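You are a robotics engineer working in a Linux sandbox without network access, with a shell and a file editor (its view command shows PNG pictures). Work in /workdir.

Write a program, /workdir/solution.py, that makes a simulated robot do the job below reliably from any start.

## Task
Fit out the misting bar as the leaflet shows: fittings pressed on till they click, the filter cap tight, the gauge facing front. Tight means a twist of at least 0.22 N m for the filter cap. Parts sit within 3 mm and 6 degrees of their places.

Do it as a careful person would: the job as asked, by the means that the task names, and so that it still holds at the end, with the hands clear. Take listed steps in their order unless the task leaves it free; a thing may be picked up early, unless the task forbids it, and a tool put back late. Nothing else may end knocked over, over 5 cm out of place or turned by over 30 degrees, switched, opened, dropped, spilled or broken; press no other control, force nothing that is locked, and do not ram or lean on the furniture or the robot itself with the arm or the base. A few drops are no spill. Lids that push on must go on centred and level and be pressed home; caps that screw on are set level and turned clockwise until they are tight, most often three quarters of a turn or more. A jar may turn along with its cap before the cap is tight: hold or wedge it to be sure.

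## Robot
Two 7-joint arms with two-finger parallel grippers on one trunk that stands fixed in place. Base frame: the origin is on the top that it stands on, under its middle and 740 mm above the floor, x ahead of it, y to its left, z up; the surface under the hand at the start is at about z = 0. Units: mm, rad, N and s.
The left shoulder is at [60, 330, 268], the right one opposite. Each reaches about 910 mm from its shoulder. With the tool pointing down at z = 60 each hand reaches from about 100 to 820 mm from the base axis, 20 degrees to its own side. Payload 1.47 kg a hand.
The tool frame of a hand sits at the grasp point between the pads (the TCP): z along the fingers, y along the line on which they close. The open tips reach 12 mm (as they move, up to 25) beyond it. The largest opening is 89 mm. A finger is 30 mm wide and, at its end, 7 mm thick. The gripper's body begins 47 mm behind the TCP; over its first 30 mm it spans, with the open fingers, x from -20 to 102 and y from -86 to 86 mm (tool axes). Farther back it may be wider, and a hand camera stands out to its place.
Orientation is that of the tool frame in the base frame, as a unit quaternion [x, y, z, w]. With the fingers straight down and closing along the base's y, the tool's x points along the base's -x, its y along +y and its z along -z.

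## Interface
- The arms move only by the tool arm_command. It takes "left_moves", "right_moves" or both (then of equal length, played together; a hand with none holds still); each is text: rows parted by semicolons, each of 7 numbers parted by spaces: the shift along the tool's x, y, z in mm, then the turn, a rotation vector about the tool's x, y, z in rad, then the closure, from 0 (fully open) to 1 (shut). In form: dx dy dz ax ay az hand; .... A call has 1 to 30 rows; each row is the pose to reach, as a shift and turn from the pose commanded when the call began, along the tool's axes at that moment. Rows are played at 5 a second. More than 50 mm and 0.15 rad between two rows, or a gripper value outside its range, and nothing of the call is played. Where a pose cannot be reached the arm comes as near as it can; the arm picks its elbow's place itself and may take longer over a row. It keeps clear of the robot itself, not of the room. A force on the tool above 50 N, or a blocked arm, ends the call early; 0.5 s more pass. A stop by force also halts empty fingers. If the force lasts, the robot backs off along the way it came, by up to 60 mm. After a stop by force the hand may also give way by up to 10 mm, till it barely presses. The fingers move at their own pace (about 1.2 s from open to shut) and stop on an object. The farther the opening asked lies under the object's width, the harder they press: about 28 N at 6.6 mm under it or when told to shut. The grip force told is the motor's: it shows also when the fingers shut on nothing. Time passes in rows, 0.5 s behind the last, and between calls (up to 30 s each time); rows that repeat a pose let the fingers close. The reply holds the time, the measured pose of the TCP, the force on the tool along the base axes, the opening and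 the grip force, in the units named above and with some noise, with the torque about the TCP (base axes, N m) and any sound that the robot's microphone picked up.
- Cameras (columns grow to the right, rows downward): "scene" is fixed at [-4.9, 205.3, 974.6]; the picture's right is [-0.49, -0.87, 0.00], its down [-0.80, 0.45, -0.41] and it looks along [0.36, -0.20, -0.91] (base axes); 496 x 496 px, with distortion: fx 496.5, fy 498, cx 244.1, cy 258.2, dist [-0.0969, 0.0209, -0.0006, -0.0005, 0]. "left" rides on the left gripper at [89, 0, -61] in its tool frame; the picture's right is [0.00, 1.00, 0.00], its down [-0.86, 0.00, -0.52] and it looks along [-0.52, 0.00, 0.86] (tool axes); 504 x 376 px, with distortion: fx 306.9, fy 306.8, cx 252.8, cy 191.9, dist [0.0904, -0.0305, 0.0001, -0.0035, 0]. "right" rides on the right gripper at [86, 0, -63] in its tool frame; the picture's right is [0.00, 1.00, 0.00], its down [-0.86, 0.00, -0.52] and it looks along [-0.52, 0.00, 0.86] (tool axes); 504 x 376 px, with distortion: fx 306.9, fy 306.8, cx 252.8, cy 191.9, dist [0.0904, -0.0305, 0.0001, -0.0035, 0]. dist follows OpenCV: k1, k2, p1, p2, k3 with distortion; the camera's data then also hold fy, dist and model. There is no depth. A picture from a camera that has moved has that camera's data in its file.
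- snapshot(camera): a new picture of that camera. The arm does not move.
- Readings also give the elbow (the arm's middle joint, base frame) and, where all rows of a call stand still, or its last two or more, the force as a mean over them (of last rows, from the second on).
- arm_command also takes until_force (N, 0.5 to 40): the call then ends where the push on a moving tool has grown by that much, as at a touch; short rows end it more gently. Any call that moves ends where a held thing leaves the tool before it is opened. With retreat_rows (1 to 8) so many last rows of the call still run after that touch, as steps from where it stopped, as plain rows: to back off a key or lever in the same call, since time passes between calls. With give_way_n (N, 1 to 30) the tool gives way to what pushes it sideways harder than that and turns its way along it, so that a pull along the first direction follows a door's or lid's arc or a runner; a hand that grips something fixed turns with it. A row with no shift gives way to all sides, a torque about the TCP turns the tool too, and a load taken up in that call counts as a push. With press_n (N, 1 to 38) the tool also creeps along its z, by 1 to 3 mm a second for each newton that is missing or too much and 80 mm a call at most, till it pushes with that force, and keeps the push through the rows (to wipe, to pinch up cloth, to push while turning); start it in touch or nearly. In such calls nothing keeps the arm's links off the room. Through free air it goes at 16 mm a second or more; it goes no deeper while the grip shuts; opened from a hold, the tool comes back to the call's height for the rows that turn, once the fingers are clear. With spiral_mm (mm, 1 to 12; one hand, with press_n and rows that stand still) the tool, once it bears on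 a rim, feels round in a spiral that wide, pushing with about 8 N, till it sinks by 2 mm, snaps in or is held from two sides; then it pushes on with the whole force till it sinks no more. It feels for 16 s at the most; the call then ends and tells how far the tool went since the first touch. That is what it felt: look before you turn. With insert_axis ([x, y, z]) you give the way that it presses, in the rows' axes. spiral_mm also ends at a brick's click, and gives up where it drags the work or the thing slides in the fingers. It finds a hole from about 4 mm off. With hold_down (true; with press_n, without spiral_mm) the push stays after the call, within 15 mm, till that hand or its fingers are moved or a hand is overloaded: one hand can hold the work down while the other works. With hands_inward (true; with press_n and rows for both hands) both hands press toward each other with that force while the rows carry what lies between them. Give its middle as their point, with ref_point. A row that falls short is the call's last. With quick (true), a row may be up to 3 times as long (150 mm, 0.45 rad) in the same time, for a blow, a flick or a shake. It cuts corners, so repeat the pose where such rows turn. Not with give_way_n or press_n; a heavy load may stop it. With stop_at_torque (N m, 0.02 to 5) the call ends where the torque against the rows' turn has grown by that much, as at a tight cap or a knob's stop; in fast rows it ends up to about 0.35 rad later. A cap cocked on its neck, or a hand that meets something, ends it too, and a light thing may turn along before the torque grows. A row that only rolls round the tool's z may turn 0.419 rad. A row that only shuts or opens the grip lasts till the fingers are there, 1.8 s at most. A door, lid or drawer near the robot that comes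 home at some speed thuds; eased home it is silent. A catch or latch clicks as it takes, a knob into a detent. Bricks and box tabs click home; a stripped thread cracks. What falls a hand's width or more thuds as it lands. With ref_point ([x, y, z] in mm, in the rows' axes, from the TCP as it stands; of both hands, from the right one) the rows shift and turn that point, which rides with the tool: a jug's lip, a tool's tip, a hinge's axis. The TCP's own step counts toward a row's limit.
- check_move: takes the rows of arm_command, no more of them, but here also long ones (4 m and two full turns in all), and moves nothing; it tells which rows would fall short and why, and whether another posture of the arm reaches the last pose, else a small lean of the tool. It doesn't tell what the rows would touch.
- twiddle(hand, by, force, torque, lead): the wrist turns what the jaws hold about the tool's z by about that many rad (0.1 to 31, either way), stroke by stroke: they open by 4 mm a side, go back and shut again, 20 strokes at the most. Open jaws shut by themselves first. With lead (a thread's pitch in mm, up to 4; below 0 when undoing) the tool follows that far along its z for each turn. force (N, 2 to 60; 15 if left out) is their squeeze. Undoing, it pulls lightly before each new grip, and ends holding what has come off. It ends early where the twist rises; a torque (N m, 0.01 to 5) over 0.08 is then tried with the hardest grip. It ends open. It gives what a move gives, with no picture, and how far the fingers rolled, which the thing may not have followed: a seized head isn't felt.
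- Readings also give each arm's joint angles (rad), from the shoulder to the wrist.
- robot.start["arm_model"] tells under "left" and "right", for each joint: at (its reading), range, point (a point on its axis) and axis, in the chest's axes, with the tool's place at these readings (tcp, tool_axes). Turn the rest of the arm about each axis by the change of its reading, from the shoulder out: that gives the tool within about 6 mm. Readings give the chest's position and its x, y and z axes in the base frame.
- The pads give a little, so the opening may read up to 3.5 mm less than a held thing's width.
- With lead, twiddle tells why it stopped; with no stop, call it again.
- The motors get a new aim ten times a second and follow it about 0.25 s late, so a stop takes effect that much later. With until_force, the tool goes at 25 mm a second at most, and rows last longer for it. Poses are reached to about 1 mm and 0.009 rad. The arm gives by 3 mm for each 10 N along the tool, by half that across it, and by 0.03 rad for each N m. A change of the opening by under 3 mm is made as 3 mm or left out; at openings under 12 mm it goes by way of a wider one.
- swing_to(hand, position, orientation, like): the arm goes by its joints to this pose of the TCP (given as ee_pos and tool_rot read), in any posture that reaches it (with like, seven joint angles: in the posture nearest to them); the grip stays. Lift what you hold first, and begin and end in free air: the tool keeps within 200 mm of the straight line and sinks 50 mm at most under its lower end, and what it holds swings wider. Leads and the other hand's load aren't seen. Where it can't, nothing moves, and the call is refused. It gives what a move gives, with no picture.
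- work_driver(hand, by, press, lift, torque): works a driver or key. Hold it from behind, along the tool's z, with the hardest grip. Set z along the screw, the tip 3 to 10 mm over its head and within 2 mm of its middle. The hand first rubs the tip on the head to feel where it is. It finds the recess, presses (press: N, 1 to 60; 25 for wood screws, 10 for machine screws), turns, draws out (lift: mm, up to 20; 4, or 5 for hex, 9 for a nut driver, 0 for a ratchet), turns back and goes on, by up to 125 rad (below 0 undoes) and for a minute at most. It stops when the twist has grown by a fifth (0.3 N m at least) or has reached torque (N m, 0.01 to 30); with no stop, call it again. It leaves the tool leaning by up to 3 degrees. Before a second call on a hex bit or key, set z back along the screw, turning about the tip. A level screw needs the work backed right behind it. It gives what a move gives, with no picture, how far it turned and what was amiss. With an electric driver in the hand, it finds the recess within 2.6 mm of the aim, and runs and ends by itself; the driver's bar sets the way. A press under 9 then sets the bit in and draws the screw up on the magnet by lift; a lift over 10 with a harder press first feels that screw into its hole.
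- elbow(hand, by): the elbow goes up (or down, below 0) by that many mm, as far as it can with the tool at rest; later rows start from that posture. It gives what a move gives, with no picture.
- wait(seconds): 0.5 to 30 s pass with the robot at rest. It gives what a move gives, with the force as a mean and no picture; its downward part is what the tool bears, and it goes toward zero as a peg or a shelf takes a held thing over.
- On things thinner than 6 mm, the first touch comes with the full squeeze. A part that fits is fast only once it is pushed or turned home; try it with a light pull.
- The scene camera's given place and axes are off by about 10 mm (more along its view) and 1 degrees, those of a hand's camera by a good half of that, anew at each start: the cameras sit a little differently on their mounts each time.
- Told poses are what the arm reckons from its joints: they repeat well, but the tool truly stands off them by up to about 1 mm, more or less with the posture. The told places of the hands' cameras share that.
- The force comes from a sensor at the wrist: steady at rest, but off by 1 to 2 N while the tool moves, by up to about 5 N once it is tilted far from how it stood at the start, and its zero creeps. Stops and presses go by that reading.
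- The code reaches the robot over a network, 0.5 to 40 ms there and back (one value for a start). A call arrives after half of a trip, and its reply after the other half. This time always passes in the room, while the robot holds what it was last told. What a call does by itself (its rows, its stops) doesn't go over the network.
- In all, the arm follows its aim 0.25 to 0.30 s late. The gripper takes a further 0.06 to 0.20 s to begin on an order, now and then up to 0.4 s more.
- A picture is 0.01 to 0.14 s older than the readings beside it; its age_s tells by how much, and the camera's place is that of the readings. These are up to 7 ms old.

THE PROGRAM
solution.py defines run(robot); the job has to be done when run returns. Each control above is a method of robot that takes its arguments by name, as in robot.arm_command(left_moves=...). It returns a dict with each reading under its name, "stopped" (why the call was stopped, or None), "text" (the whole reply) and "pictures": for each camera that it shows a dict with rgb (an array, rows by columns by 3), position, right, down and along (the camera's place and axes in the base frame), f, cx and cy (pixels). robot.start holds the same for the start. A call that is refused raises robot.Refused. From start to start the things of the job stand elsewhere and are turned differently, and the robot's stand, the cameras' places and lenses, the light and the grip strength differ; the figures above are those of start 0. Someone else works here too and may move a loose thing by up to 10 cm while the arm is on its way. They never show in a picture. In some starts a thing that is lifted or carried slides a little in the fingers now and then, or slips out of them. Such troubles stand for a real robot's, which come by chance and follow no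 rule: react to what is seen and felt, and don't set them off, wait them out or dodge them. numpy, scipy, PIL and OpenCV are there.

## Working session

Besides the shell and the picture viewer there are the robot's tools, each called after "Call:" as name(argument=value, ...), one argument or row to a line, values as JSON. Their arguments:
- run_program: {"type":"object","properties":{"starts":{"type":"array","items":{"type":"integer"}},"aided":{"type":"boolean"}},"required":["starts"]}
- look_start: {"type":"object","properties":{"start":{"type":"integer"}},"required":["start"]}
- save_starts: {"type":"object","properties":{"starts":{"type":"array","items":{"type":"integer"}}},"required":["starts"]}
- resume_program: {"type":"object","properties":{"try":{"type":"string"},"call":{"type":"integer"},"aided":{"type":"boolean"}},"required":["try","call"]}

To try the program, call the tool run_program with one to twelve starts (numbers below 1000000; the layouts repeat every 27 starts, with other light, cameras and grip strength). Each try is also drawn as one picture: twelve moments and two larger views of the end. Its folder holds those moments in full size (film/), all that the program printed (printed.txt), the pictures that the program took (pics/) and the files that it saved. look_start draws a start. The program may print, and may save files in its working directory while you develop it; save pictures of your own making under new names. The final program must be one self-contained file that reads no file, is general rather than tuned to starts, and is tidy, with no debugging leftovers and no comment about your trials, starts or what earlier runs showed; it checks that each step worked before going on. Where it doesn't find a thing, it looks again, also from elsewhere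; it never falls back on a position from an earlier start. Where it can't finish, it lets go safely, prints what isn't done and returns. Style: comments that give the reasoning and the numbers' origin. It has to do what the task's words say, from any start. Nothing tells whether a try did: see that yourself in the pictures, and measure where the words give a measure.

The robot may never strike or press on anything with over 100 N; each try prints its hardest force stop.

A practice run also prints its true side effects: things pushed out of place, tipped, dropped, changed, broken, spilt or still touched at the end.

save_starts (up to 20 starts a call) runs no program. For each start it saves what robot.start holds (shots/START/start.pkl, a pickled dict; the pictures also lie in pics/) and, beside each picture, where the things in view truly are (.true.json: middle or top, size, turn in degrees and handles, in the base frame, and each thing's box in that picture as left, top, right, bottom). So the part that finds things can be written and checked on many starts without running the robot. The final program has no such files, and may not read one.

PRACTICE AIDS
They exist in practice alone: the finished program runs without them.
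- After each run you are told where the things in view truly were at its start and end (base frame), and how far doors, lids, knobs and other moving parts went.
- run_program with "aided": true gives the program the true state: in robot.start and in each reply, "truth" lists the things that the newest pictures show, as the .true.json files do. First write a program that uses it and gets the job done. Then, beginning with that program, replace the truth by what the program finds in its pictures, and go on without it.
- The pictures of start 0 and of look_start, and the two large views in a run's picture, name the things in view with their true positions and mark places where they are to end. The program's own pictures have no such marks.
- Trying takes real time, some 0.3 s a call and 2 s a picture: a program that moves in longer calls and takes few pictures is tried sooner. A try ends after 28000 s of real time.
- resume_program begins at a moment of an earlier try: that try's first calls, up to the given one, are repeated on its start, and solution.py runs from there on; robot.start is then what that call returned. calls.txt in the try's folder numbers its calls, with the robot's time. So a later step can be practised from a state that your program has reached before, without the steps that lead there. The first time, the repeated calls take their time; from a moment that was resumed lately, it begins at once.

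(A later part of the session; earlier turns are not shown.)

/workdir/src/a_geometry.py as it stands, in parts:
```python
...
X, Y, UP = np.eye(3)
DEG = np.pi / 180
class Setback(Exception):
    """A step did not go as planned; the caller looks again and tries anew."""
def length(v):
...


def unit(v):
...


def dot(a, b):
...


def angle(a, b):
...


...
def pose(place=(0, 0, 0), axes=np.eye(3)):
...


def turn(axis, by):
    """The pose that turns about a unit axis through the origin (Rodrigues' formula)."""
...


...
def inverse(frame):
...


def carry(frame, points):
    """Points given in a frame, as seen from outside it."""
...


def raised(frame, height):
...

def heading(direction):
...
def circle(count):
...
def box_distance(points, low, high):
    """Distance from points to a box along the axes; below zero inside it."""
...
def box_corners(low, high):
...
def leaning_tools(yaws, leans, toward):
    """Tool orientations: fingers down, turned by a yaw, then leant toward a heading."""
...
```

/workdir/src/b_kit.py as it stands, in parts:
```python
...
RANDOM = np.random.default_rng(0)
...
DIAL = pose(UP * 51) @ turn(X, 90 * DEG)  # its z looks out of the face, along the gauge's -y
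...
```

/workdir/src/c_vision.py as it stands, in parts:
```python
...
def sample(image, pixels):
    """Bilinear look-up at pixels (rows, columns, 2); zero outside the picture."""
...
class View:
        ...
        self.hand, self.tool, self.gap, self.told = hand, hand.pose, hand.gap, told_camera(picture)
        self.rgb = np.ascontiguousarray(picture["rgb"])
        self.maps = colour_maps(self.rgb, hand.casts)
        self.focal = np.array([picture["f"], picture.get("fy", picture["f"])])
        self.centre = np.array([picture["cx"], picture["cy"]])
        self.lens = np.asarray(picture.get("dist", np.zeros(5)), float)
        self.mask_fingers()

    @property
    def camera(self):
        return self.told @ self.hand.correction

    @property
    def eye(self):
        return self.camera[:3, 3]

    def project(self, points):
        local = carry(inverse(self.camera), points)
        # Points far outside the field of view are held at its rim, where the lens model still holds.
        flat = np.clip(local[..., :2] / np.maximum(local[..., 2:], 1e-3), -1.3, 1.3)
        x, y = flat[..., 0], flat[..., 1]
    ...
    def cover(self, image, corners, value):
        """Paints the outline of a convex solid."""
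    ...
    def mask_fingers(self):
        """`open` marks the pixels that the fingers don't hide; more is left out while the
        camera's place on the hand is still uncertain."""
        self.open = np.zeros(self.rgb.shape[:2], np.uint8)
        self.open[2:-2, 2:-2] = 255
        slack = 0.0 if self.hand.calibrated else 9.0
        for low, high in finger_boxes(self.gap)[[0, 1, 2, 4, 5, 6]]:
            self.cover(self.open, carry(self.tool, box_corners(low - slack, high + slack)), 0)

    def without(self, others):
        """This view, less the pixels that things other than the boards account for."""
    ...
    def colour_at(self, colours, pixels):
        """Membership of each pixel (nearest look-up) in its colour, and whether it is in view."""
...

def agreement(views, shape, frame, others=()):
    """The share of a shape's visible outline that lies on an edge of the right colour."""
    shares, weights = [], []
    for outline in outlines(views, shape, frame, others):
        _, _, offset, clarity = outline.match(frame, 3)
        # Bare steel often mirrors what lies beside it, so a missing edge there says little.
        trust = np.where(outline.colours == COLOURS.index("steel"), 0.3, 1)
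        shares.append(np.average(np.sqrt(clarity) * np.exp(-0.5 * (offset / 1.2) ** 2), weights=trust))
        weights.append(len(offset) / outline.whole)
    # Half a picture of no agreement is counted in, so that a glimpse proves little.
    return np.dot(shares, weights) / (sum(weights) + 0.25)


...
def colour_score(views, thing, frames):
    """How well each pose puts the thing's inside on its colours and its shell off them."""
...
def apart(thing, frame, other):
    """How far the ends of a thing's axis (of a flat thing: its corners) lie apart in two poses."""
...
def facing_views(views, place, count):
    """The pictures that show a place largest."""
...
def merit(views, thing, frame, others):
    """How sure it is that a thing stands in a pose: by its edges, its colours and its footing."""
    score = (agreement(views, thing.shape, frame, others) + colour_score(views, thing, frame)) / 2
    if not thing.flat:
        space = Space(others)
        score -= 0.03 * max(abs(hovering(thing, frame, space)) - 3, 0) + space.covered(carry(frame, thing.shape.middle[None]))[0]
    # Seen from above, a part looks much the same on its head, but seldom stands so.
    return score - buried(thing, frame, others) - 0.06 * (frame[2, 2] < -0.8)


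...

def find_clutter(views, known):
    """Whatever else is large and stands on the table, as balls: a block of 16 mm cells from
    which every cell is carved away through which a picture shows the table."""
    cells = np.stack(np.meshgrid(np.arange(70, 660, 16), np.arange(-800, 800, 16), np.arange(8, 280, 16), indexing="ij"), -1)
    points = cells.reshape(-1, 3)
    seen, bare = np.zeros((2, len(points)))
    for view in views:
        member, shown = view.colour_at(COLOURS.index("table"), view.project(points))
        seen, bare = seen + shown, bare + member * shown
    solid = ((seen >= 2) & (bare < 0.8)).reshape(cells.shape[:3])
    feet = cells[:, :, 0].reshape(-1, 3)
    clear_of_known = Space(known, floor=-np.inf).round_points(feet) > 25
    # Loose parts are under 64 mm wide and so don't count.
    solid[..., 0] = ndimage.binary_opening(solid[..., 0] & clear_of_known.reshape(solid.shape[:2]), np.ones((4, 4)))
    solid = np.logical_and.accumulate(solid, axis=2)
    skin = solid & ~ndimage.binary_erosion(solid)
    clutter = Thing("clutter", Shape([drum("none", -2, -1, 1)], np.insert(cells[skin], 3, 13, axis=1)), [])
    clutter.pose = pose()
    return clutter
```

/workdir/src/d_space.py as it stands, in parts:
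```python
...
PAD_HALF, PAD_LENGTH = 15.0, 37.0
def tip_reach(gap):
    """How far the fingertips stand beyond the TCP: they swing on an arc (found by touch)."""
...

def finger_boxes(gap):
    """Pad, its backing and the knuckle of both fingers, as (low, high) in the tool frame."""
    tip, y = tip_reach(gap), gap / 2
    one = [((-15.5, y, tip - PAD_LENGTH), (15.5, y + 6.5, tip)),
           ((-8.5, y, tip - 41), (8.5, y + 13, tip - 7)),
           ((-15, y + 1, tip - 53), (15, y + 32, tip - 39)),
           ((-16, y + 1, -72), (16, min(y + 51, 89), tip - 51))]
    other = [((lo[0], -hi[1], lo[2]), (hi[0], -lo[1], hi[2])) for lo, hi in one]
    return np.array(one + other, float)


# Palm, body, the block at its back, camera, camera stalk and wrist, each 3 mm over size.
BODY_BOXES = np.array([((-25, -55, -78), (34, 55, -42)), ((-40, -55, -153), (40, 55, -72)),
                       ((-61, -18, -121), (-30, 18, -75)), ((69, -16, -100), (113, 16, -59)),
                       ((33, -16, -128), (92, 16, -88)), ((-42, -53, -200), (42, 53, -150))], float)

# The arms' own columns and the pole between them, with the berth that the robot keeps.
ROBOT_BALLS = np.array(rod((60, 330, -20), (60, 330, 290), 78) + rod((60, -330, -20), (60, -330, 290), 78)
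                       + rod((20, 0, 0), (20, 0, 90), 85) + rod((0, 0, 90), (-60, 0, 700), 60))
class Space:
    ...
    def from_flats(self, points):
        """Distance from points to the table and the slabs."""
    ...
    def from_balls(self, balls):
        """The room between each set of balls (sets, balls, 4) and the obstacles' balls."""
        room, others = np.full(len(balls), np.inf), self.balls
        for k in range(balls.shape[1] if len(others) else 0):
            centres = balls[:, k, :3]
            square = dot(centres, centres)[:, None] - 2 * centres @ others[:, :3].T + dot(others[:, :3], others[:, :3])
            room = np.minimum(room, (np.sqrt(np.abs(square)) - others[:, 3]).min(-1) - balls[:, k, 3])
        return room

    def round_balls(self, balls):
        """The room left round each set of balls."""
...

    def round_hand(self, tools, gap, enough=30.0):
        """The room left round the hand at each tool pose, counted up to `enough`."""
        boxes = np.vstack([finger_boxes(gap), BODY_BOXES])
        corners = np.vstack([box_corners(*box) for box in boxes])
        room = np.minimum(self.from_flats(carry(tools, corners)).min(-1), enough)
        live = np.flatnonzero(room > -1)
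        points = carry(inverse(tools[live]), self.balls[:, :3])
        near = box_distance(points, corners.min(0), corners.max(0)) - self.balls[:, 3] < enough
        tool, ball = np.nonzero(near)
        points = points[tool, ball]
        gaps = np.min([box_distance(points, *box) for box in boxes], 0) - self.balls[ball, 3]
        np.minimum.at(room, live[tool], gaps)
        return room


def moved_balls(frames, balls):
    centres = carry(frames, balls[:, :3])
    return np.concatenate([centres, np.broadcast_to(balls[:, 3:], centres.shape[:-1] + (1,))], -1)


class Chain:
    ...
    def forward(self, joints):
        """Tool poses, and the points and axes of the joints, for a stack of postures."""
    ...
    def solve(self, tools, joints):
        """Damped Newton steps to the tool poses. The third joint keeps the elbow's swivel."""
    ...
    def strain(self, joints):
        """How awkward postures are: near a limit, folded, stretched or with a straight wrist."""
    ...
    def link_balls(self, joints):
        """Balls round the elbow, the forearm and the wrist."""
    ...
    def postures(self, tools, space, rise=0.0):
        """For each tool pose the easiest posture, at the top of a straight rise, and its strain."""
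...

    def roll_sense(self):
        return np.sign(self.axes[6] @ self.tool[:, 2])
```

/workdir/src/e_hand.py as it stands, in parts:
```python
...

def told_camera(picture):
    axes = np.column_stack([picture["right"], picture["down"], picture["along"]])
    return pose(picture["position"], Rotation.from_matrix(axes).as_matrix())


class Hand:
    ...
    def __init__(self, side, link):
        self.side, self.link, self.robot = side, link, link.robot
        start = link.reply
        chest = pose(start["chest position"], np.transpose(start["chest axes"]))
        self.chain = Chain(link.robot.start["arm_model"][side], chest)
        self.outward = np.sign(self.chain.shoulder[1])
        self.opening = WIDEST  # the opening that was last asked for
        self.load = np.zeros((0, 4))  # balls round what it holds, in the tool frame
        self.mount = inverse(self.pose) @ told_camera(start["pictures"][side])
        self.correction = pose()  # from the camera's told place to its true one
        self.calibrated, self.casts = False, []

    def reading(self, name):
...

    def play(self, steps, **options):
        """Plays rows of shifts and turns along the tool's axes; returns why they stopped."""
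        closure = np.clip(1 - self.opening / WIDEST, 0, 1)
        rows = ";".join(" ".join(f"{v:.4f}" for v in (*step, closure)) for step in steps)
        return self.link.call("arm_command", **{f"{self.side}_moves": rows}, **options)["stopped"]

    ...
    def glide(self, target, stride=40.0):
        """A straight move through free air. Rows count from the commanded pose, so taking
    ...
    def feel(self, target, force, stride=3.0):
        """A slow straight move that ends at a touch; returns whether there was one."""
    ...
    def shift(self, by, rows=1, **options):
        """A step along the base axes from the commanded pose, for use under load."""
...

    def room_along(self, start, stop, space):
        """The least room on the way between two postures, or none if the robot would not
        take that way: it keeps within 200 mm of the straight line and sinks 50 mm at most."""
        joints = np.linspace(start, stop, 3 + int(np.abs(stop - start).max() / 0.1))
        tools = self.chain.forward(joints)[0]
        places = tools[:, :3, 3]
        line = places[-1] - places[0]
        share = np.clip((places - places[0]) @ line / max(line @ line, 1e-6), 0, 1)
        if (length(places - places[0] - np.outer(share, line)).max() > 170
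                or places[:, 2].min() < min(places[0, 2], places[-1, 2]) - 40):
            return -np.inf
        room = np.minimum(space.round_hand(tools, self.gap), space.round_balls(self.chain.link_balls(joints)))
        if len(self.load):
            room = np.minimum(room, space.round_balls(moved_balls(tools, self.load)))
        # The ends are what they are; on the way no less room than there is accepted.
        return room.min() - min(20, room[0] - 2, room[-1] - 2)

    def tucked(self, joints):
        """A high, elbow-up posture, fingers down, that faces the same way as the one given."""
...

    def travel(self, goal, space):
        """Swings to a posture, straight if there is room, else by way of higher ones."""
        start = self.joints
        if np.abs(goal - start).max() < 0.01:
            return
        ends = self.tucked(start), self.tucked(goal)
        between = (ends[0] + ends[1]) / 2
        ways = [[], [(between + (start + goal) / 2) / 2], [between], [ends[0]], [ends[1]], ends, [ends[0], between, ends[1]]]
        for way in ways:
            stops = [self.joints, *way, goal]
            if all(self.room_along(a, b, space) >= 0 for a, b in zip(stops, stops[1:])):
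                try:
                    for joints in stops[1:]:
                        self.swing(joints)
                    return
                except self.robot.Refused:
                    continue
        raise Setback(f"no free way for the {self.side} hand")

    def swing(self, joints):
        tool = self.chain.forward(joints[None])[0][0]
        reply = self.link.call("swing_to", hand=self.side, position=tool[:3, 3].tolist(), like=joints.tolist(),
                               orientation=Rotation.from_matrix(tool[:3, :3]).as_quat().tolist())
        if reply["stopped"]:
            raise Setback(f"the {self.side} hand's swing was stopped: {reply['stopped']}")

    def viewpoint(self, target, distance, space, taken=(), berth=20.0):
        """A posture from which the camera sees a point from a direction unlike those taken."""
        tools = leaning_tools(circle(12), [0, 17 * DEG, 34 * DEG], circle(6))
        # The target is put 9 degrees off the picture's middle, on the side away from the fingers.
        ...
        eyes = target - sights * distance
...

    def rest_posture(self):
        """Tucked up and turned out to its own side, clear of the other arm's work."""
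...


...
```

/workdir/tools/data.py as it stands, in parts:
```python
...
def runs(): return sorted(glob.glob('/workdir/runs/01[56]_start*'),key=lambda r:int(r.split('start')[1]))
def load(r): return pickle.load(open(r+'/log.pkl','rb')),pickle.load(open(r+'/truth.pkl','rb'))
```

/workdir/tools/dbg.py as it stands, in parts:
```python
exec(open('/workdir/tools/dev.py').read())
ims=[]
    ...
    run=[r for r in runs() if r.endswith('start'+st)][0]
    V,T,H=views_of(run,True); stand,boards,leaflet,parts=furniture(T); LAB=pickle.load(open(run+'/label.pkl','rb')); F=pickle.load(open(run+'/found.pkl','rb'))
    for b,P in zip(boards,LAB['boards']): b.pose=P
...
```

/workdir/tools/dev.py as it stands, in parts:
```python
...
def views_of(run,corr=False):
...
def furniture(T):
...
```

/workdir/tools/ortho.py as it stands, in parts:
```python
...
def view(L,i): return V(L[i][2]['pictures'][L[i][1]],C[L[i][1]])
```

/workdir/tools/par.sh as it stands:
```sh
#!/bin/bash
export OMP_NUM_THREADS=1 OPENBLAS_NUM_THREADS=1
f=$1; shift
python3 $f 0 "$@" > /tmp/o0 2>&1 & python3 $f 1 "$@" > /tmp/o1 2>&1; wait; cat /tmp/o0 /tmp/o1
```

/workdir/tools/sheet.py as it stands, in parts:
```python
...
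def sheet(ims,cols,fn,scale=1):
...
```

View /workdir/start0/pics/000_scene.png

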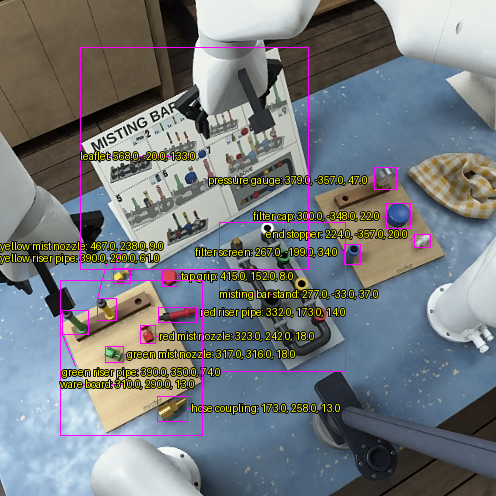

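```bash
cd /workdir && cp -r src src_ctx3 && python3 - <<'EOF'
import re
s=open('src/d_space.py').read()
a=s.index('def finger_boxes'); b=s.index('# Palm, body')
s=s[:a]+'''def fingertip(gap):
    """The middle of the inner edge of the fingertip on the tool's +y side."""
    gap = np.asarray(gap, float)
    return np.stack([0 * gap, gap / 2, tip_reach(gap)], -1)


# A finger's pad, its backing, its link and its knuckle, as (low, high) from that edge.
FINGER_BOXES = np.array([((-15.5, 0, -PAD_LENGTH), (15.5, 6.5, 0)), ((-8.5, 0, -41), (8.5, 13, -7)),
                         ((-15, 1, -53), (15, 32, -39)), ((-16, 1, -92), (16, 51, -51))])


def finger_corners(gap):
    """The corners of both fingers' boxes in the tool frame: (..., box, corner, 3)."""
    one = np.array([box_corners(*box) for box in FINGER_BOXES]) + fingertip(gap)[..., None, None, :]
    return np.concatenate([one, one * [1, -1, 1]], -3)


'''+s[b:]
s=s.replace('''((33, -16, -128), (92, 16, -88)), ((-42, -53, -200), (42, 53, -150))], float)
''','''((33, -16, -128), (92, 16, -88)), ((-42, -53, -200), (42, 53, -150))], float)
BODY_CORNERS = np.vstack([box_corners(*box) for box in BODY_BOXES])
HAND_BOX = np.array([(-61, -96, -200), (113, 96, 27)], float)
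''')
a=s.index('    def round_hand'); b=s.index('def moved_balls')
s=s[:a]+'''    def under_hand(self, tools, gap):
        """The room between the hand, at each tool pose, and the table and the slabs."""
        fingers = finger_corners(np.broadcast_to(gap, len(tools))).reshape(len(tools), 64, 3)
        return np.minimum(*(self.from_flats(carry(tools, corners)).min(-1) for corners in (fingers, BODY_CORNERS)))

    def beside_hand(self, tools, gap, enough=30.0):
        """The room between the hand and the obstacles' balls, counted up to `enough`."""
        room, places = np.full(len(tools), float(enough)), tools[:, :3, 3]
        extent = places.min(0, initial=np.inf), places.max(0, initial=-np.inf)
        balls = self.balls[box_distance(self.balls[:, :3], *extent) - self.balls[:, 3] < 215 + enough]  # the hand's length
        points = carry(inverse(tools), balls[:, :3])
        tool, ball = np.nonzero(box_distance(points, *HAND_BOX) - balls[:, 3] < enough)
        points = points[tool, ball]
        points[:, 1] = np.abs(points[:, 1])
        from_tip = points - fingertip(np.broadcast_to(gap, len(tools))[tool])
        gaps = [box_distance(points, *box) for box in BODY_BOXES] + [box_distance(from_tip, *box) for box in FINGER_BOXES]
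        np.minimum.at(room, tool, np.min(gaps, 0) - balls[ball, 3])
        return room

    def round_hand(self, tools, gap):
        return np.minimum(self.under_hand(tools, gap), self.beside_hand(tools, gap))


'''+s[b:]
s=s.replace('''        centres = balls[:, k, :3]''','''        centres = balls[:, k, :3]''')
s=s.replace('''    def roll_sense(self):''','''    def perch(self, joints, height):
        """The posture that a straight rise from the one given leads to, as far as it is easy."""
        tool = self.forward(joints[None])[0]
        for rise in np.linspace(0, height, 2 + int(max(height, 0) / 30))[1:] if height > 0 else ():
            solved, reached = self.solve(raised(tool, rise), joints[None])
            if not reached[0] or self.strain(solved)[0] > self.strain(joints[None])[0] + 1:
                break
            joints = solved[0]
        return joints

    def tool_at(self, joints):
        return self.forward(joints[None])[0][0]

    def roll_sense(self):''')
open('src/d_space.py','w').write(s)
s=open('src/c_vision.py').read()
s=s.replace('''        slack = 0.0 if self.hand.calibrated else 9.0
        for low, high in finger_boxes(self.gap)[[0, 1, 2, 4, 5, 6]]:
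            self.cover(self.open, carry(self.tool, box_corners(low - slack, high + slack)), 0)
''','''        slack = 0.0 if self.hand.calibrated else 9.0
        for corners in finger_corners(self.gap)[[0, 1, 2, 4, 5, 6]]:
            self.cover(self.open, carry(self.tool, corners + slack * np.sign(corners - corners.mean(0))), 0)
''')
open('src/c_vision.py','w').write(s)
EOF
cat tools/data.py tools/truth.py tools/sheet.py tools/showlog.py; python3 -c "
import pickle
d=pickle.load(open('/workdir/shots/3/start.pkl','rb')); print({k:(v if k not in('pictures','arm_model') else '..') for k,v in d.items()})"; ls shots/3 shots/3/pics; cat runs/012_start0/printed.txt | cut -c1-220 | head -90
```

```text
import glob,pickle,re
def runs(): return sorted(glob.glob('/workdir/runs/01[56]_start*'),key=lambda r:int(r.split('start')[1]))
def load(r): return pickle.load(open(r+'/log.pkl','rb')),pickle.load(open(r+'/truth.pkl','rb'))
import json,glob
def truth(s):
    T={}
    for c in ('scene','left','right'):
        for t in json.load(open(f'shots/{s}/pics/000_{c}.true.json'))['things']:
            n=t['name']
            if n=='ware board': n+=' L' if t['centre'][1]>0 else ' R'
            T[n]=t
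    return T
if __name__=='__main__':
    names=sorted({n for s in range(27) for n in truth(s)})
    for n in names:
        print('==',n)
        out=[]
        for s in list(range(29)):
            t=truth(s).get(n)
            if t: out.append(f"{s}:({t['centre'][0]:.0f},{t['centre'][1]:.0f},{t['centre'][2]:.0f}) y{t.get('yaw',0):.0f} t{t.get('tilt')}"+''.join(f' {k}={v}' for k,v in t.items() if k not in('name','centre','size','yaw','tilt','foot_top_z','box')))
        print({tuple(truth(s)[n].get('size',[])) for s in range(27) if n in truth(s)})
        print('; '.join(out))
import sys,pickle,numpy as np,cv2
def sheet(ims,cols,fn,scale=1):
    h=max(i.shape[0] for i in ims); w=max(i.shape[1] for i in ims)
    rows=(len(ims)+cols-1)//cols
    S=np.zeros((rows*h,cols*w,3),np.uint8)
    for k,i in enumerate(ims):
        S[(k//cols)*h:(k//cols)*h+i.shape[0],(k%cols)*w:(k%cols)*w+i.shape[1]]=i
    if scale!=1: S=cv2.resize(S,None,fx=scale,fy=scale,interpolation=cv2.INTER_CUBIC)
    cv2.imwrite(fn,S[:,:,::-1])
if __name__=='__main__':
    cam=sys.argv[1]; ims=[]
    for s in sys.argv[3:]:
        im=pickle.load(open(f'shots/{s}/start.pkl','rb'))['pictures'][cam]['rgb'].copy()
        cv2.putText(im,s,(5,20),0,0.7,(255,255,0),2); ims.append(im)
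    sheet(ims,3,sys.argv[2])
import sys,pickle,numpy as np,cv2,glob
sys.path.insert(0,'tools')
from sheet import sheet
L=pickle.load(open(glob.glob(f'runs/{sys.argv[1]}*/log.pkl')[0] if '_' not in sys.argv[1] else f'runs/{sys.argv[1]}/log.pkl','rb'))
cols=int(sys.argv[2]); scale=float(sys.argv[3]); idx=[int(a) for a in sys.argv[4:]] or range(len(L))
ims=[]
for i in idx:
    tag,h,r=L[i][:3]
    im=r['pictures'][h]['rgb'][::-1,::-1].copy()
    cv2.putText(im,f'{i} {tag}',(5,15),0,0.5,(255,0,255),1); ims.append(im)
sheet(ims,cols,'view/a.png',scale)
{'stopped': None, 'text': 't: 0.0\nleft_ee_pos: [484.7, 439.6, 272.3]\nleft_tool_rot: [0.002, 1.0, 0.0, 0.0]\nleft_contact_force: [0.0, 0.0, 0.0]\nleft_wrist_torque: [0.0, 0.0, 0.0]\nleft_finger_gap: 88.7\nleft_gripper_force: 0.0\nleft_joint angles: [-0.874, -0.155, 0.585, 2.053, 0.091, 1.22, 2.812]\nleft_elbow: [81.1, 310.2, 563.9]\nright_ee_pos: [462.7, 3.2, 353.2]\nright_tool_rot: [0.0, 1.0, 0.0, 0.0]\nright_contact_force: [0.0, 0.0, 0.0]\nright_wrist_torque: [0.0, 0.0, 0.0]\nright_finger_gap: 88.7\nright_gripper_force: 0.2\nright_joint angles: [0.559, 0.164, 0.15, 1.484, -0.024, 1.496, -2.433]\nright_elbow: [139.7, -271.0, 548.8]\nchest position: [-0.1, -0.2, 268.0]\nchest axes: [[1.0, 0.0, 0.0], [0.0, 1.0, 0.0], [0.0, 0.0, 1.0]]', 't': 0.0, 'left_ee_pos': [484.7, 439.6, 272.3], 'left_tool_rot': [0.002, 1.0, 0.0, 0.0], 'left_contact_force': [0.0, 0.0, 0.0], 'left_wrist_torque': [0.0, 0.0, 0.0], 'left_finger_gap': 88.7, 'left_gripper_force': 0.0, 'left_joint angles': [-0.874, -0.155, 0.585, 2.053, 0.091, 1.22, 2.812], 'left_elbow': [81.1, 310.2, 563.9], 'right_ee_pos': [462.7, 3.2, 353.2], 'right_tool_rot': [0.0, 1.0, 0.0, 0.0], 'right_contact_force': [0.0, 0.0, 0.0], 'right_wrist_torque': [0.0, 0.0, 0.0], 'right_finger_gap':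 88.7, 'right_gripper_force': 0.2, 'right_joint angles': [0.559, 0.164, 0.15, 1.484, -0.024, 1.496, -2.433], 'right_elbow': [139.7, -271.0, 548.8], 'chest position': [-0.1, -0.2, 268.0], 'chest axes': [[1.0, 0.0, 0.0], [0.0, 1.0, 0.0], [0.0, 0.0, 1.0]], 'pictures': '..', 'arm_model': '..'}
shots/3:
pics
start.pkl

shots/3/pics:
000_left.json
000_left.png
000_left.true.json
000_right.json
000_right.png
000_right.true.json
000_scene.json
000_scene.png
000_scene.true.json
grip p [ 226.4 -376.    39.2] e [-0.27  0.02 -0.36] [-0.1  0.1  0.2] F [1.2 0.  0.6] T [-0.06  0.11  0.13] g 19.6 28.0   t 12.6
end stopper over [396.66 -70.74  53.  ] ([397.0, -71.0, 76.0], -101.0, 2)
in p [396.7 -95.2  74.6] e [ 0.04 -1.84  0.  ] [-0.2  0.  -0.1] F [ 0.7 -3.5  1.8] T [-0.02  0.12  0.19] g 16.0 27.9  stopped in row 11 t 24.0
   depth 12.763712216276573
([397.0, -70.0, 57.0], -105.0, 0)
open p [396.6 -92.8  74.7] e [-0.06  0.56  0.1 ] [-0.2  0.  -0.1] F [ 1.6 -0.2  0.2] T [-0.01  0.12  0.19] g 29.7 0.1   t 25.2
([397.0, -70.0, 57.0], -110.0, 0)
stopper touch p [396.6 -70.5  99.7] e [-0.06  0.24  0.  ] [-0.2  0.  -0.2] F [-0.1 -0.1  0.8] T [0.02 0.01 0.  ] g 0.0 22.5  stopped in row 7  t 34.0
   push ['6N -0.1', '14N -0.3', '20N -0.7', '25N -0.9', '32N -1.5']
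   end p [396.5 -70.7  98.2] e [ 2.34  1.44 16.  ] [-0.2 -0.3 -0.1] F [-9.6 -8.7 31.9] T [-0.22  0.26  0.01] g 0.0 22.3 snap  t 37.9
([397.0, -71.0, 56.0], -110.0, 0)
grip p [ 378.9 -357.    80.1] e [-0.1  0.   0.1] [-0.  -0.2 -0.2] F [-0.1  0.1  0.3] T [-0.02 -0.01  0.  ] g 42.0 27.1   t 49.9
pressure gauge over [178.12   5.59  53.  ] ([178.0, 5.0, 94.0], 159.0, 0)
in p [178.1   6.  107.9] e [-0.02  0.41  0.  ] [0.1 0.2 0.1] F [-0.1 -0.2  0.4] T [ 0.   -0.01  0.  ] g 42.0 27.4  stopped in row 12 t 59.6
   depth 14.099999999999994
([178.0, 6.0, 74.0], 159.0, 0)
turned p [178.1   5.9 107.9] e [-0.02  0.31  0.  ] [0.  0.  0.2] F [-0.1  0.   0.3] T [0.   0.03 0.  ] g 42.0 27.4   t 60.8
in p [178.1   5.9 107.9] e [-0.02  0.31  0.  ] [-0.1  0.1  0.1] F [-0.1 -0.2  0.8] T [-0.04  0.02 -0.01] g 42.0 27.4  stopped in row 3  t 61.9
   push ['7N -0.1', '16N -0.2', '21N -0.9', '24N -1.8', '26N -3.4', '26N -7.3']
   end p [177.9   6.3 100.6] e [ 1.68  6.11 13.7 ] [ 1.  -0.3  0.1] F [-1.6 -3.3 26. ] T [-0.05  0.03  0.  ] g 41.7 27.1 snap  t 66.7
([178.0, 5.0, 73.0], 179.0, 0)
turned p [177.8   5.6  98.6] e [ 1.58  5.41 11.7 ] [ 0.9 -0.2  0. ] F [ 0.3 -0.8 -1.7] T [ 0.   -0.06  0.26] g 42.0 27.4  stopped in row 2  t 67.6
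([178.0, 5.0, 73.0], 179.0, 0)
turned p [177.8   6.   98.7] e [ 1.58  5.81 11.8 ] [ 0.9 -0.3  0.5] F [ 0.7  0.  -3. ] T [0.01 0.02 0.49] g 41.7 27.1   t 68.4
([178.0, 5.0, 73.0], 179.0, 0)
grip p [415.2 151.8  28.2] e [ 0.2 -0.2  0.2] [-0.2 -0.1  0.1] F [-0.2 -0.1  0.3] T [0.   0.01 0.  ] g 33.6 28.0   t 85.1
tap grip over [333.09   2.53  58.5 ] ([334.0, 3.0, 71.0], 154.0, 0)
in p [333.1   2.   84.5] e [ 0.01 -0.53  0.  ] [-0.   0.2  0.1] F [-0.8  0.1  0.3] T [-0.02  0.02  0.  ] g 33.6 27.8  stopped in row 7  t 98.6
   depth 2.0
spiral p [332.4   2.5  76.4] e [0. 0. 0.] [-0.4 -0.4 -0. ] F [-0.3  0.   1.5] T [0. 0. 0.] g 33.6 27.9  stopped in row 2  t 101.6
topped in row 2 (left hand): it sank and bears again, or is held from two sides; the commanded pose is now the measured one stopped in row 2 (left hand): it sank and bears again, or is held from two sides; the commanded 
([333.0, 3.0, 56.0], 154.0, 0)
   push ['7N 0.0', '15N -0.1', '22N -0.4', '26N -1.5']
   end p [332.6   1.9  74.9] e [ 1.6 -2.3 12.5] [-0.8 -0.6 -0. ] F [-6.8  7.5 25.9] T [0.06 0.14 0.02] g 33.6 27.7 snap  t 104.8
([333.0, 3.0, 55.0], 154.0, 0)
grip p [172.4 266.4  38.8] e [-0.19  0.22  0.24] [ 0.2 -0.  -0. ] F [ 0.  -0.4 -0.3] T [ 0.12 -0.01  0.  ] g 24.9 27.9   t 113.5
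hose coupling over [398.08   1.25  63.  ] ([398.0, 1.0, 95.0], 82.0, 1)
in p [411.2  23.2  74.5] e [ 0.44 -0.01  0.  ] [ 0.3 -0.   0.2] F [-0.2  0.5 -1. ] T [ 0.04 -0.09  0.15] g 24.9 27.4  stopped in row 10 t 122.2
   depth 7.348885271170673
([398.0, 1.0, 82.0], 83.0, 1)
open p [411.4  23.   75.7] e [ 0.64 -0.21  1.2 ] [ 0.3 -0.   0.2] F [ 0.   0.6 -0.1] T [-0.07 -0.01  0.05] g 38.4 0.1   t 123.4
([398.0, 1.0, 82.0], 83.0, 1)
coupling touch p [398.2   0.6 134.3] e [ 0.12 -0.65  0.  ] [-0.  -0.2  0.3] F [-0.1 -0.2  0.2] T [ 0.04 -0.03  0.  ] g 0.0 20.4  stopped in row 5  t 132.0
   push ['4N -0.2', '8N -1.0', '8N -4.9', '12N -5.6', '16N -6.4', '22N -7.0', '27N -7.1', '27N -10.8']
   end p [398.7   0.4 123.5] e [ 5.12 -3.75 17.2 ] [-0.5 -1.   0.3] F [-2.7  3.5 26.6] T [ 0.16  0.13 -0.01] g 0.0 21.8 snap  t 138.4
([398.0, 2.0, 71.0], 83.0, 1)
grip p [390.4 350.  136.2] e [0.4 0.  0.2] [0.2 0.1 0.2] F [ 0.1 -0.1  0.2] T [0.03 0.03 0.  ] g 16.8 28.1   t 146.7
green riser pipe over [326.67 -69.36  53.  ] ([328.0, -69.0, 120.0], -90.0, 0)
in p [326.9 -69.3 176.3] e [0.23 0.06 0.  ] [0.  0.2 0.2] F [-0.7 -0.3  0.2] T [ 0.06 -0.01  0.  ] g 16.8 28.2  stopped in row 6  t 153.4
   depth 1.6999999999999886
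spiral p [327.1 -71.6 164.2] e [0. 0. 0.] [ 0.2 -0.1  0. ] F [-0.4  0.8  1.2] T [0.05 0.04 0.  ] g 16.8 27.6  stopped in row 2  t 156.2
topped in row 2 (left hand): it sank and bears again, or is held from two sides; the commanded pose is now the measured one stopped in row 2 (left hand): it sank and bears again, or is held from two sides; the commanded 
([327.0, -70.0, 101.0], -90.0, 1)
   push ['7N -0.1', '12N -0.3', '15N -0.7', '20N -1.8']
   end p [326.5 -70.8 162.4] e [ 0.3 -2.6 12.2] [-0.3 -0.3 -0.2] F [-5.3  6.2 20.4] T [ 0.08  0.22 -0.01] g 16.8 27.9 snap  t 159.4
grip p [317.5 316.8  40.1] e [ 0.14  0.48 -0.04] [-0.1  0.  -0. ] F [ 0.1 -0.1 -0.4] T [0.06 0.01 0.01] g 17.9 27.5   t 169.8
green mist nozzle over [326.67 -69.36 163.  ] ([328.0, -68.0, 184.0], 62.0, 0)
in p [342.2 -54.6 176.6] e [-0.48 -1.25  0.  ] [ 0.   0.  -0.1] F [-1.7 -1.7 -1.2] T [-0.06 -0.01  0.08] g 17.9 28.1  stopped in row 6  t 177.4
   depth 1.9203788309932293
spiral p [340.9 -55.6 172.2] e [0. 0. 0.] [-0.7 -0.2  1.9] F [ 2.2 -1.4  9.2] T [-0.23  0.05  0.1 ] g 17.9 28.0   t 194.6
1.0]] None    depth 6.320378830993235
([326.0, -70.0, 173.0], 65.0, 1)
open p [341.2 -55.6 172.2] e [0.3 0.  0. ] [-0.7 -0.3  2.1] F [-0.4  0.6 -0.3] T [-0.08 -0.05  0.1 ] g 30.0 0.1   t 196.2
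([327.0, -70.0, 173.0], 65.0, 1)
nozzle touch p [327.6 -69.4 215. ] e [ 0.93 -0.04  0.  ] [ 0.2 -0.2  0. ] F [-0.3 -0.2  0.4] T [ 0.04 -0.03  0.  ] g 0.0 21.3  stopped in row 6  t 204.6
   push ['5N -0.1', '10N -0.6', '12N -2.6', '16N -3.9']
   end p [328.  -70.  211.1] e [ 1.23 -2.14 10.1 ] [-0.3 -0.3  0. ] F [-1.9  1.4 15.6] T [0.03 0.11 0.01] g 0.0 22.2 snap  t 207.8
([326.0, -70.0, 170.0], 65.0, 1)
grip p [ 267.  -198.8   66. ] e [0.  0.2 0. ] [-0.  -0.2  0.1] F [0.1 0.2 0.3] T [ 0.   -0.05  0.  ] g 23.5 28.4   t 219.8
filter screen over [253.1    4.11  74.  ] ([253.0, 5.0, 103.0], -139.0, 0)
in p [252.9   3.9 127.9] e [-0.2  -0.21  0.  ] [ 0.1  0.2 -0.2] F [-0.2 -0.1 -0.4] T [-0.04 -0.03  0.  ] g 23.5 27.9  stopped in row 6  t 228.6
   depth 3.0999999999999943
([253.0, 4.0, 96.0], -139.0, 0)
open p [252.9   3.9 128. ] e [-0.2  -0.21  0.1 ] [ 0.1  0.2 -0.2] F [-0.1  0.1  0. ] T [-0.02 -0.03  0.  ] g 35.6 0.1   t 229.8
([253.0, 4.0, 60.0], -139.0, 0)
grip p [ 300.  -348.    45.1] e [0.  0.  0.1] [-0.1  0.1 -0.1] F [-0.1 -0.1  0.3] T [ 0.01 -0.02  0.01] g 48.7 27.1   t 239.2
cap down p [252.7   3.5 109.7] e [-0.4  -0.61  0.  ] [-0.4  0.3 -0.1] F [ 0.6  0.9 -1.8] T [-0.1   0.03  0.01] g 48.4 26.2  stopped in row 9  t 248.7
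([253.0, 3.0, 86.0], 130.0, 0)
turn p [252.9   3.5 109.4] e [0. 0. 0.] [0.1 0.4 0.2] F [-1.  -2.3  4.3] T [-0.19  0.17  0.04] g 48.4 26.8   t 250.1
turn p [253.1   3.6 109.2] e [0. 0. 0.] [-0.1  0.2  0.2] F [-2.2 -4.5  5.6] T [-0.16  0.15  0.03] g 48.4 26.3   t 251.5
turn p [253.2   3.7 109. ] e [0. 0. 0.] [ 0.1  0.2 -0.2] F [-1.3 -5.9  5.9] T [-0.05  0.21  0.03] g 48.4 26.4   t 252.8
turn p [253.4   3.6 108.8] e [0. 0. 0.] [ 0.1  0.4 -0.1] F [-2.3 -8.   6.9] T [-0.01  0.07  0.04] g 48.4 26.2   t 254.2
([253.0, 3.0, 85.0], 29.0, 0)
turn p [252.5   4.3 106.1] e [0. 0. 0.] [-0.3  0.2 -0. ] F [-1.4 -6.6  5. ] T [ 0.   -0.06  0.02] g 48.7 27.2   t 261.1
turn p [253.1   4.5 106.1] e [0. 0. 0.] [-0.2  0.2  0.2] F [-3.5 -6.   7.3] T [-0.19  0.1   0.03] g 48.7 27.3   t 262.5
turn p [253.6   4.4 105.9] e [0. 0. 0.] [-0.2  0.3  0. ] F [-0.8 -5.7  6.2] T [-0.01  0.01  0.04] g 48.7 27.3   t 263.9
turn p [254.    4.3 105.5] e [0. 0. 0.] [-0.1  0.3  0. ] F [-0.7 -5.8  6.3] T [0.   0.01 0.04] g 48.7 27.9   t 265.3
([253.0, 3.0, 84.0], -70.0, 0)
turn p [252.4   5.  103.4] e [0. 0. 0.] [-0.1  0.2  0.3] F [-1.  -2.1  4.4] T [-0.05  0.05  0.03] g 48.7 27.1   t 271.8
turn p [253.    5.  102.9] e [0. 0. 0.] [0.2 0.3 0.1] F [-0.8 -1.7  5.9] T [-0.02  0.05  0.03] g 48.7 27.4   t 273.2
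```

```bash
cd /workdir && cat > tools/g1.py <<'EOF'
exec(open('/workdir/tools/dev.py').read())
ims=[]
for run in runs():
    LAB=pickle.load(open(run+'/label.pkl','rb')); G=LAB['gauge']
    if G[2,2]<0.9: continue
    V,T,H=views_of(run,True)
    print(run,T['pressure gauge']['yaw'],heading(G[:3,0])/DEG)
    for side in (1,-1):
        F=G@DIAL@(pose() if side>0 else turn(Y,np.pi))@pose((0,0,10))
        sc=[(dot(unit(v.eye-F[:3,3]),F[:3,2]),length(v.eye-F[:3,3]),v) for v in V if v.colour_at(0,v.project(F[None,:3,3]))[1][0]]
        sc.sort(key=lambda s:-s[0]/s[1])
        for c,d,v in sc[:3]:
            u=np.linspace(-26,26,130); P=np.stack(np.meshgrid(u,-u,[0]),-1)[:,:,0]
            im=cv2.remap(v.rgb,v.project(carry(F,P)).astype(np.float32),None,cv2.INTER_CUBIC)
            cv2.putText(im,f'{side} {c:.2f} {d:.0f}',(2,10),0,0.35,(255,0,255),1); ims.append(im)
sheet(ims,12,'view/a.png')
EOF
python3 tools/g1.py
```

```text
/workdir/runs/016_start6 -91.0 -90.88373527684813
/workdir/runs/016_start8 -90.0 -89.19818678271383
/workdir/runs/016_start20 -94.0 -93.94101590248343
/workdir/runs/016_start22 -87.0 -86.44111607839014
/workdir/runs/016_start24 -91.0 -90.27306662693245
```

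View /workdir/view/a.png

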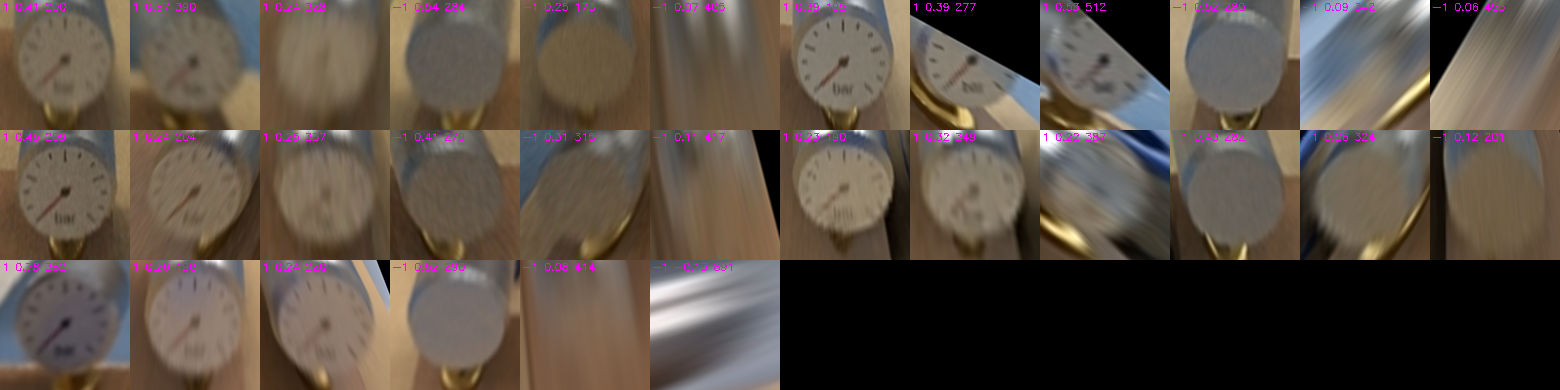

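```bash
cd /workdir && python3 - <<'EOF'
s=open('src/e_hand.py').read()
a=s.index('    def travel'); b=s.index('    def swing(')
s=s[:a]+'''    def travel(self, goal, space):
        """Swings to a posture, straight if there is room, else by way of higher ones.
        Returns whether there was a way."""
        start = self.joints
        ends = self.tucked(start), self.tucked(goal)
        between = (ends[0] + ends[1]) / 2
        ways = [[], [(between + (start + goal) / 2) / 2], [between], [ends[0]], [ends[1]], ends, [ends[0], between, ends[1]]]
        for way in ways:
            stops = [self.joints, *way, goal]
            if all(self.room_along(a, b, space) >= 0 for a, b in zip(stops, stops[1:])):
                try:
                    for joints in stops[1:]:
                        self.swing(joints)
                    return True
                except self.robot.Refused:
                    continue
        return False

'''+s[b:]
s=s.replace('''        tool = self.chain.forward(joints[None])[0][0]
        reply =''','''        if np.abs(joints - self.joints).max() < 0.01:
            return
        tool = self.chain.tool_at(joints)
        reply =''')
a=s.index('    def viewpoint'); b=s.index('    def rest_posture')
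s=s[:a]+'''    def viewpoints(self, target, distance, space, dislike):
        """The best postures from which the camera sees a point; `dislike` rates lines of sight."""
        tools = leaning_tools(circle(12), [0, 17 * DEG, 34 * DEG], circle(6))
        # The target is put 9 degrees off the picture's middle, on the side away from the fingers.
        sights = (tools @ self.mount)[:, :3, :3] @ unit([0, -0.16, 1])
        tools[:, :3, 3] = target - sights * distance - tools[:, :3, :3] @ self.mount[:3, 3]
        good = (self.room(tools, space) >= BERTH) & (sights[:, 2] < -0.6)
        joints, cost = self.chain.postures(tools[good], space)
        cost += 0.25 * np.abs(joints - self.joints).max(1) + 1.5 * angle(sights[good], -UP) ** 2 + dislike(sights[good])
        return [joints[k] for k in np.argsort(cost)[:5] if np.isfinite(cost[k])]

'''+s[b:]
s=s.replace('''        room = np.minimum(space.round_hand(tools, self.gap), space.round_balls(self.chain.link_balls(joints)))
        if len(self.load):
            room = np.minimum(room, space.round_balls(moved_balls(tools, self.load)))
        # The ends are what they are; on the way no less room than there is accepted.
        return room.min() - min(20, room[0] - 2, room[-1] - 2)
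''','''        room = np.minimum(self.room(tools, space), space.round_balls(self.chain.link_balls(joints)))
        # The ends are what they are; on the way no less room than there is accepted.
        return room.min() - min(BERTH, room[0] - 2, room[-1] - 2)
''')
s=s.replace('''    def room_along(''','''    def lower(self, target, force=6.0):
        """A straight move toward things, slow enough to stop at one that was not seen."""
        if self.feel(target, force, 25.0) or length(self.pose[:3, 3] - target[:3, 3]) > 5:
            raise Setback(f"something is in the {self.side} hand's way")

    def rise(self, height):
        """Straight up by that much, or as far as the arm goes with ease."""
        height = self.chain.tool_at(self.chain.perch(self.joints, height))[2, 3] - self.chain.tool_at(self.joints)[2, 3]
        if height > 5:
            self.glide(raised(self.pose, height))

    def relax(self, free):
        """Takes back the arm's push, given the force that it read in free air. The figures
        are the arm's give in mm per N, sideways and downward."""
        push = self.force - free
        if length(push) > 3:
            self.shift(push * [0.3, 0.3, 0.6])

    def room(self, tools, space):
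        """The room round the hand and what it holds."""
        room = space.round_hand(tools, self.gap)
        return room if self.part is None else np.minimum(room, space.round_balls(moved_balls(tools @ self.grasp, self.part.shape.balls)))

    def room_along(''')
s=s.replace('''        self.load = np.zeros((0, 4))  # balls round what it holds, in the tool frame
''','''        self.part, self.grasp = None, None  # what it holds, and that part's pose in the tool frame
''')
s=s.replace('''    def play(self''','''    @property
    def force(self):
        return self.reading("contact_force")

    def play(self''')
s=s.replace('''def told_camera''','''BERTH = 20.0  # the room that is kept on the way through free air


def told_camera''',1).replace('''---

BERTH''','''---

BERTH''')
open('src/e_hand.py','w').write(s)

s=open('src/c_vision.py').read()
s=s.replace('''def agreement(views, shape, frame, others=()):
    """The share of a shape's visible outline that lies on an edge of the right colour."""''','''def agreement(views, shape, frame, others=()):
    """The share of a shape's visible outline that lies on an edge of the right colour, and
    how many whole outlines the pictures show between them."""''')
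s=s.replace('''    # Half a picture of no agreement is counted in, so that a glimpse proves little.
    return np.dot(shares, weights) / (sum(weights) + 0.25)''','''    # A quarter of a picture of no agreement is counted in, so that a glimpse proves little.
    return np.dot(shares, weights) / (sum(weights) + 0.25), sum(weights)''')
s=s.replace('''score = (agreement(views, thing.shape, frame, others) + colour''','''score = (agreement(views, thing.shape, frame, others)[0] + colour''')
s=s.replace('''def find_clutter''','''def needle_contrast(view, face):
    """How much darker than its flanks the line is on which a dial's needle rests: from the
    hub down to the left. `face` has its origin in the middle of that side of the gauge."""
    along, aside, right, up = np.meshgrid(np.arange(0, 13), [0, -5, 5], np.arange(-2, 2.1, 0.5), np.arange(-2, 2.1), indexing="ij")
    points = np.stack([right + (aside - along) * 0.707, up - (aside + along) * 0.707, 0 * up], -1)
    pixels = view.project(carry(face, points.reshape(-1, 3))).reshape(13 * 3, -1, 2)
    level = np.log(sample(view.rgb, pixels)[..., 1] + 8).reshape(13, 3, -1)
    return np.max(np.median(level[:, 1:].min(1) - level[:, 0], 0))


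def find_clutter''')
open('src/c_vision.py','w').write(s)
EOF
cat > tools/g2.py <<'EOF'
exec(open('/workdir/tools/dev.py').read())
for run in runs():
    LAB=pickle.load(open(run+'/label.pkl','rb')); G=LAB['gauge']
    V,T,H=views_of(run,True)
    for side in (1,-1):
        F=G@DIAL@(pose() if side>0 else turn(Y,np.pi))@pose((0,0,10))
        sc=[(dot(unit(v.eye-F[:3,3]),F[:3,2]),length(v.eye-F[:3,3]),v) for v in V if v.colour_at(0,v.project(F[None,:3,3]))[1][0]]
        print(run[-8:],'up' if G[2,2]>.9 else 'ly',side,'; '.join(f'{c:.2f} {d:.0f}: {needle_contrast(v,F):.3f}' for c,d,v in sc if c>0.3 and d<330))
EOF
python3 tools/g2.py | grep ':'
```

```text
5_start1 ly -1 0.87 302: -0.047; 0.88 234: -0.031; 0.95 220: -0.044
6_start3 ly -1 0.92 310: -0.055; 0.92 322: -0.025; 0.99 217: -0.018; 0.80 249: 0.000
6_start6 up 1 0.41 200: 0.193
6_start6 up -1 0.54 284: 0.021
6_start7 ly -1 0.99 313: 0.000; 0.85 244: 0.000; 0.76 231: 0.000; 0.91 229: -0.009; 0.73 285: 0.011
6_start8 up 1 0.39 277: 0.244; 0.39 195: 0.382
6_start8 up -1 0.52 280: 0.009
6_start9 ly -1 0.40 323: 0.000; 0.60 239: -0.035; 0.89 245: -0.009; 0.61 223: -0.044; 0.61 244: 0.000
_start10 ly -1 0.99 280: -0.037; 0.58 273: 0.000; 0.88 229: -0.012
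_start12 ly -1 0.98 302: -0.014; 0.61 243: 0.006; 0.89 220: 0.019
_start13 ly -1 0.94 298: -0.016; 0.73 296: -0.037; 0.91 237: -0.077; 0.99 218: -0.007; 0.85 257: 0.000
_start16 ly -1 0.74 236: -0.050; 0.99 239: -0.007; 0.88 226: -0.049
_start19 ly -1 0.95 302: -0.038; 0.98 225: 0.000
_start20 up 1 0.45 209: 0.364
_start20 up -1 0.41 279: 0.011; 0.31 315: 0.022
_start22 up -1 0.43 282: 0.010
_start24 up -1 0.52 290: 0.000
```

```bash
cd /workdir && cat > tools/pres.py <<'EOF'
exec(open('/workdir/tools/dev.py').read())
import collections
R=collections.defaultdict(list)
SL=np.array([4,4,1e-3,1e-6,1e-6,.15])
for run in runs()[int(sys.argv[1])::2]:
    V,T,H=views_of(run,True)
    stand,boards,leaflet,parts=furniture(T)
    LAB=pickle.load(open(run+'/label.pkl','rb'))
    for b,p in zip(boards,LAB['boards']): b.pose=p
    for p in parts: p.pose=LAB[p.name]
    allt=[stand,*boards,leaflet,*parts]
    for t in [stand,*parts]:
        oth=[o for o in allt if o is not t]
        for v in [v for v in facing_views(V,t.middle,5) if length(v.eye-t.middle)<330]:
            sp=SL if not t.flat else SL*[1,1,1,1,1,.15]
            f=fit([v],t.shape,t.pose,sp,oth); a,w=agreement([v],t.shape,f,oth)
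            d=RANDOM.uniform(0,6.28); off=pose(np.r_[np.cos(d),np.sin(d),0]*RANDOM.uniform(25,90))@t.pose
            g=fit([v],t.shape,off,sp,oth); b,w2=agreement([v],t.shape,g,oth)
            R[t.name].append((a,w,apart(t,f,t.pose),b,w2,colour_score([v.without(oth)],t,f),colour_score([v.without(oth)],t,g)))
pickle.dump(dict(R),open(f'/tmp/pres{sys.argv[1]}.pkl','wb'))
EOF
tools/par.sh tools/pres.py; python3 - <<'EOF'
import pickle,numpy as np
np.set_printoptions(precision=2,suppress=True,linewidth=190)
A,B=(pickle.load(open(f'/tmp/pres{k}.pkl','rb')) for k in (0,1))
for n in A:
    r=np.array(A[n]+B[n]); t=r[r[:,1]>.5]; f=r[r[:,4]>.5]
    print(f'{n:14}',len(t),'true agr',np.percentile(t[:,0],[0,5,50]),'shift',np.percentile(t[:,2],[50,90,100]),'false',np.percentile(f[:,3],[50,95,100]),'col',np.percentile(t[:,5],[0,5,50]),np.percentile(f[:,6],[50,95,100]))
EOF
```

```text
stand          69 true agr [0.53 0.56 0.66] shift [1.53 2.52 3.61] false [0.02 0.06 0.2 ] col [0.28 0.34 0.5 ] [0.04 0.09 0.11]
green riser    54 true agr [0.37 0.5  0.64] shift [0.64 1.46 1.99] false [0.   0.08 0.17] col [0.2  0.26 0.46] [0.   0.05 0.16]
yellow riser   56 true agr [0.45 0.48 0.59] shift [0.36 0.97 1.91] false [0.   0.09 0.12] col [0.13 0.24 0.48] [0.   0.05 0.15]
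red riser      53 true agr [0.43 0.49 0.61] shift [0.37 0.95 1.9 ] false [0.   0.09 0.09] col [0.22 0.33 0.54] [0.   0.09 0.2 ]
cap            45 true agr [0.51 0.65 0.72] shift [0.36 0.67 1.45] false [0.   0.02 0.04] col [0.31 0.5  0.7 ] [0.   0.13 0.19]
tap            59 true agr [0.46 0.59 0.69] shift [0.41 0.91 1.19] false [0.   0.03 0.13] col [0.38 0.52 0.72] [0.   0.06 0.13]
coupling       57 true agr [0.5  0.51 0.64] shift [0.39 0.88 3.74] false [0.   0.11 0.14] col [0.28 0.31 0.55] [0.   0.19 0.23]
gauge          50 true agr [0.27 0.31 0.44] shift [0.83 2.83 4.11] false [0.04 0.14 0.25] col [0.17 0.21 0.5 ] [0.01 0.07 0.12]
screen         48 true agr [0.38 0.39 0.48] shift [0.43 1.05 2.24] false [0.01 0.05 0.28] col [0.08 0.18 0.36] [0.   0.05 0.24]
green nozzle   51 true agr [0.59 0.6  0.66] shift [0.5  0.97 1.32] false [0.   0.13 0.2 ] col [0.43 0.5  0.6 ] [0.   0.13 0.27]
yellow nozzle  53 true agr [0.51 0.54 0.65] shift [0.51 1.   3.09] false [0.   0.01 0.21] col [0.28 0.47 0.58] [0.   0.   0.15]
red nozzle     53 true agr [0.58 0.61 0.67] shift [0.38 0.94 2.45] false [0.   0.   0.15] col [0.36 0.46 0.62] [0. 0. 0.]
stopper        37 true agr [0.49 0.52 0.63] shift [0.46 1.16 1.79] false [0.   0.11 0.13] col [0.35 0.5  0.61] [0.   0.12 0.22]
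```

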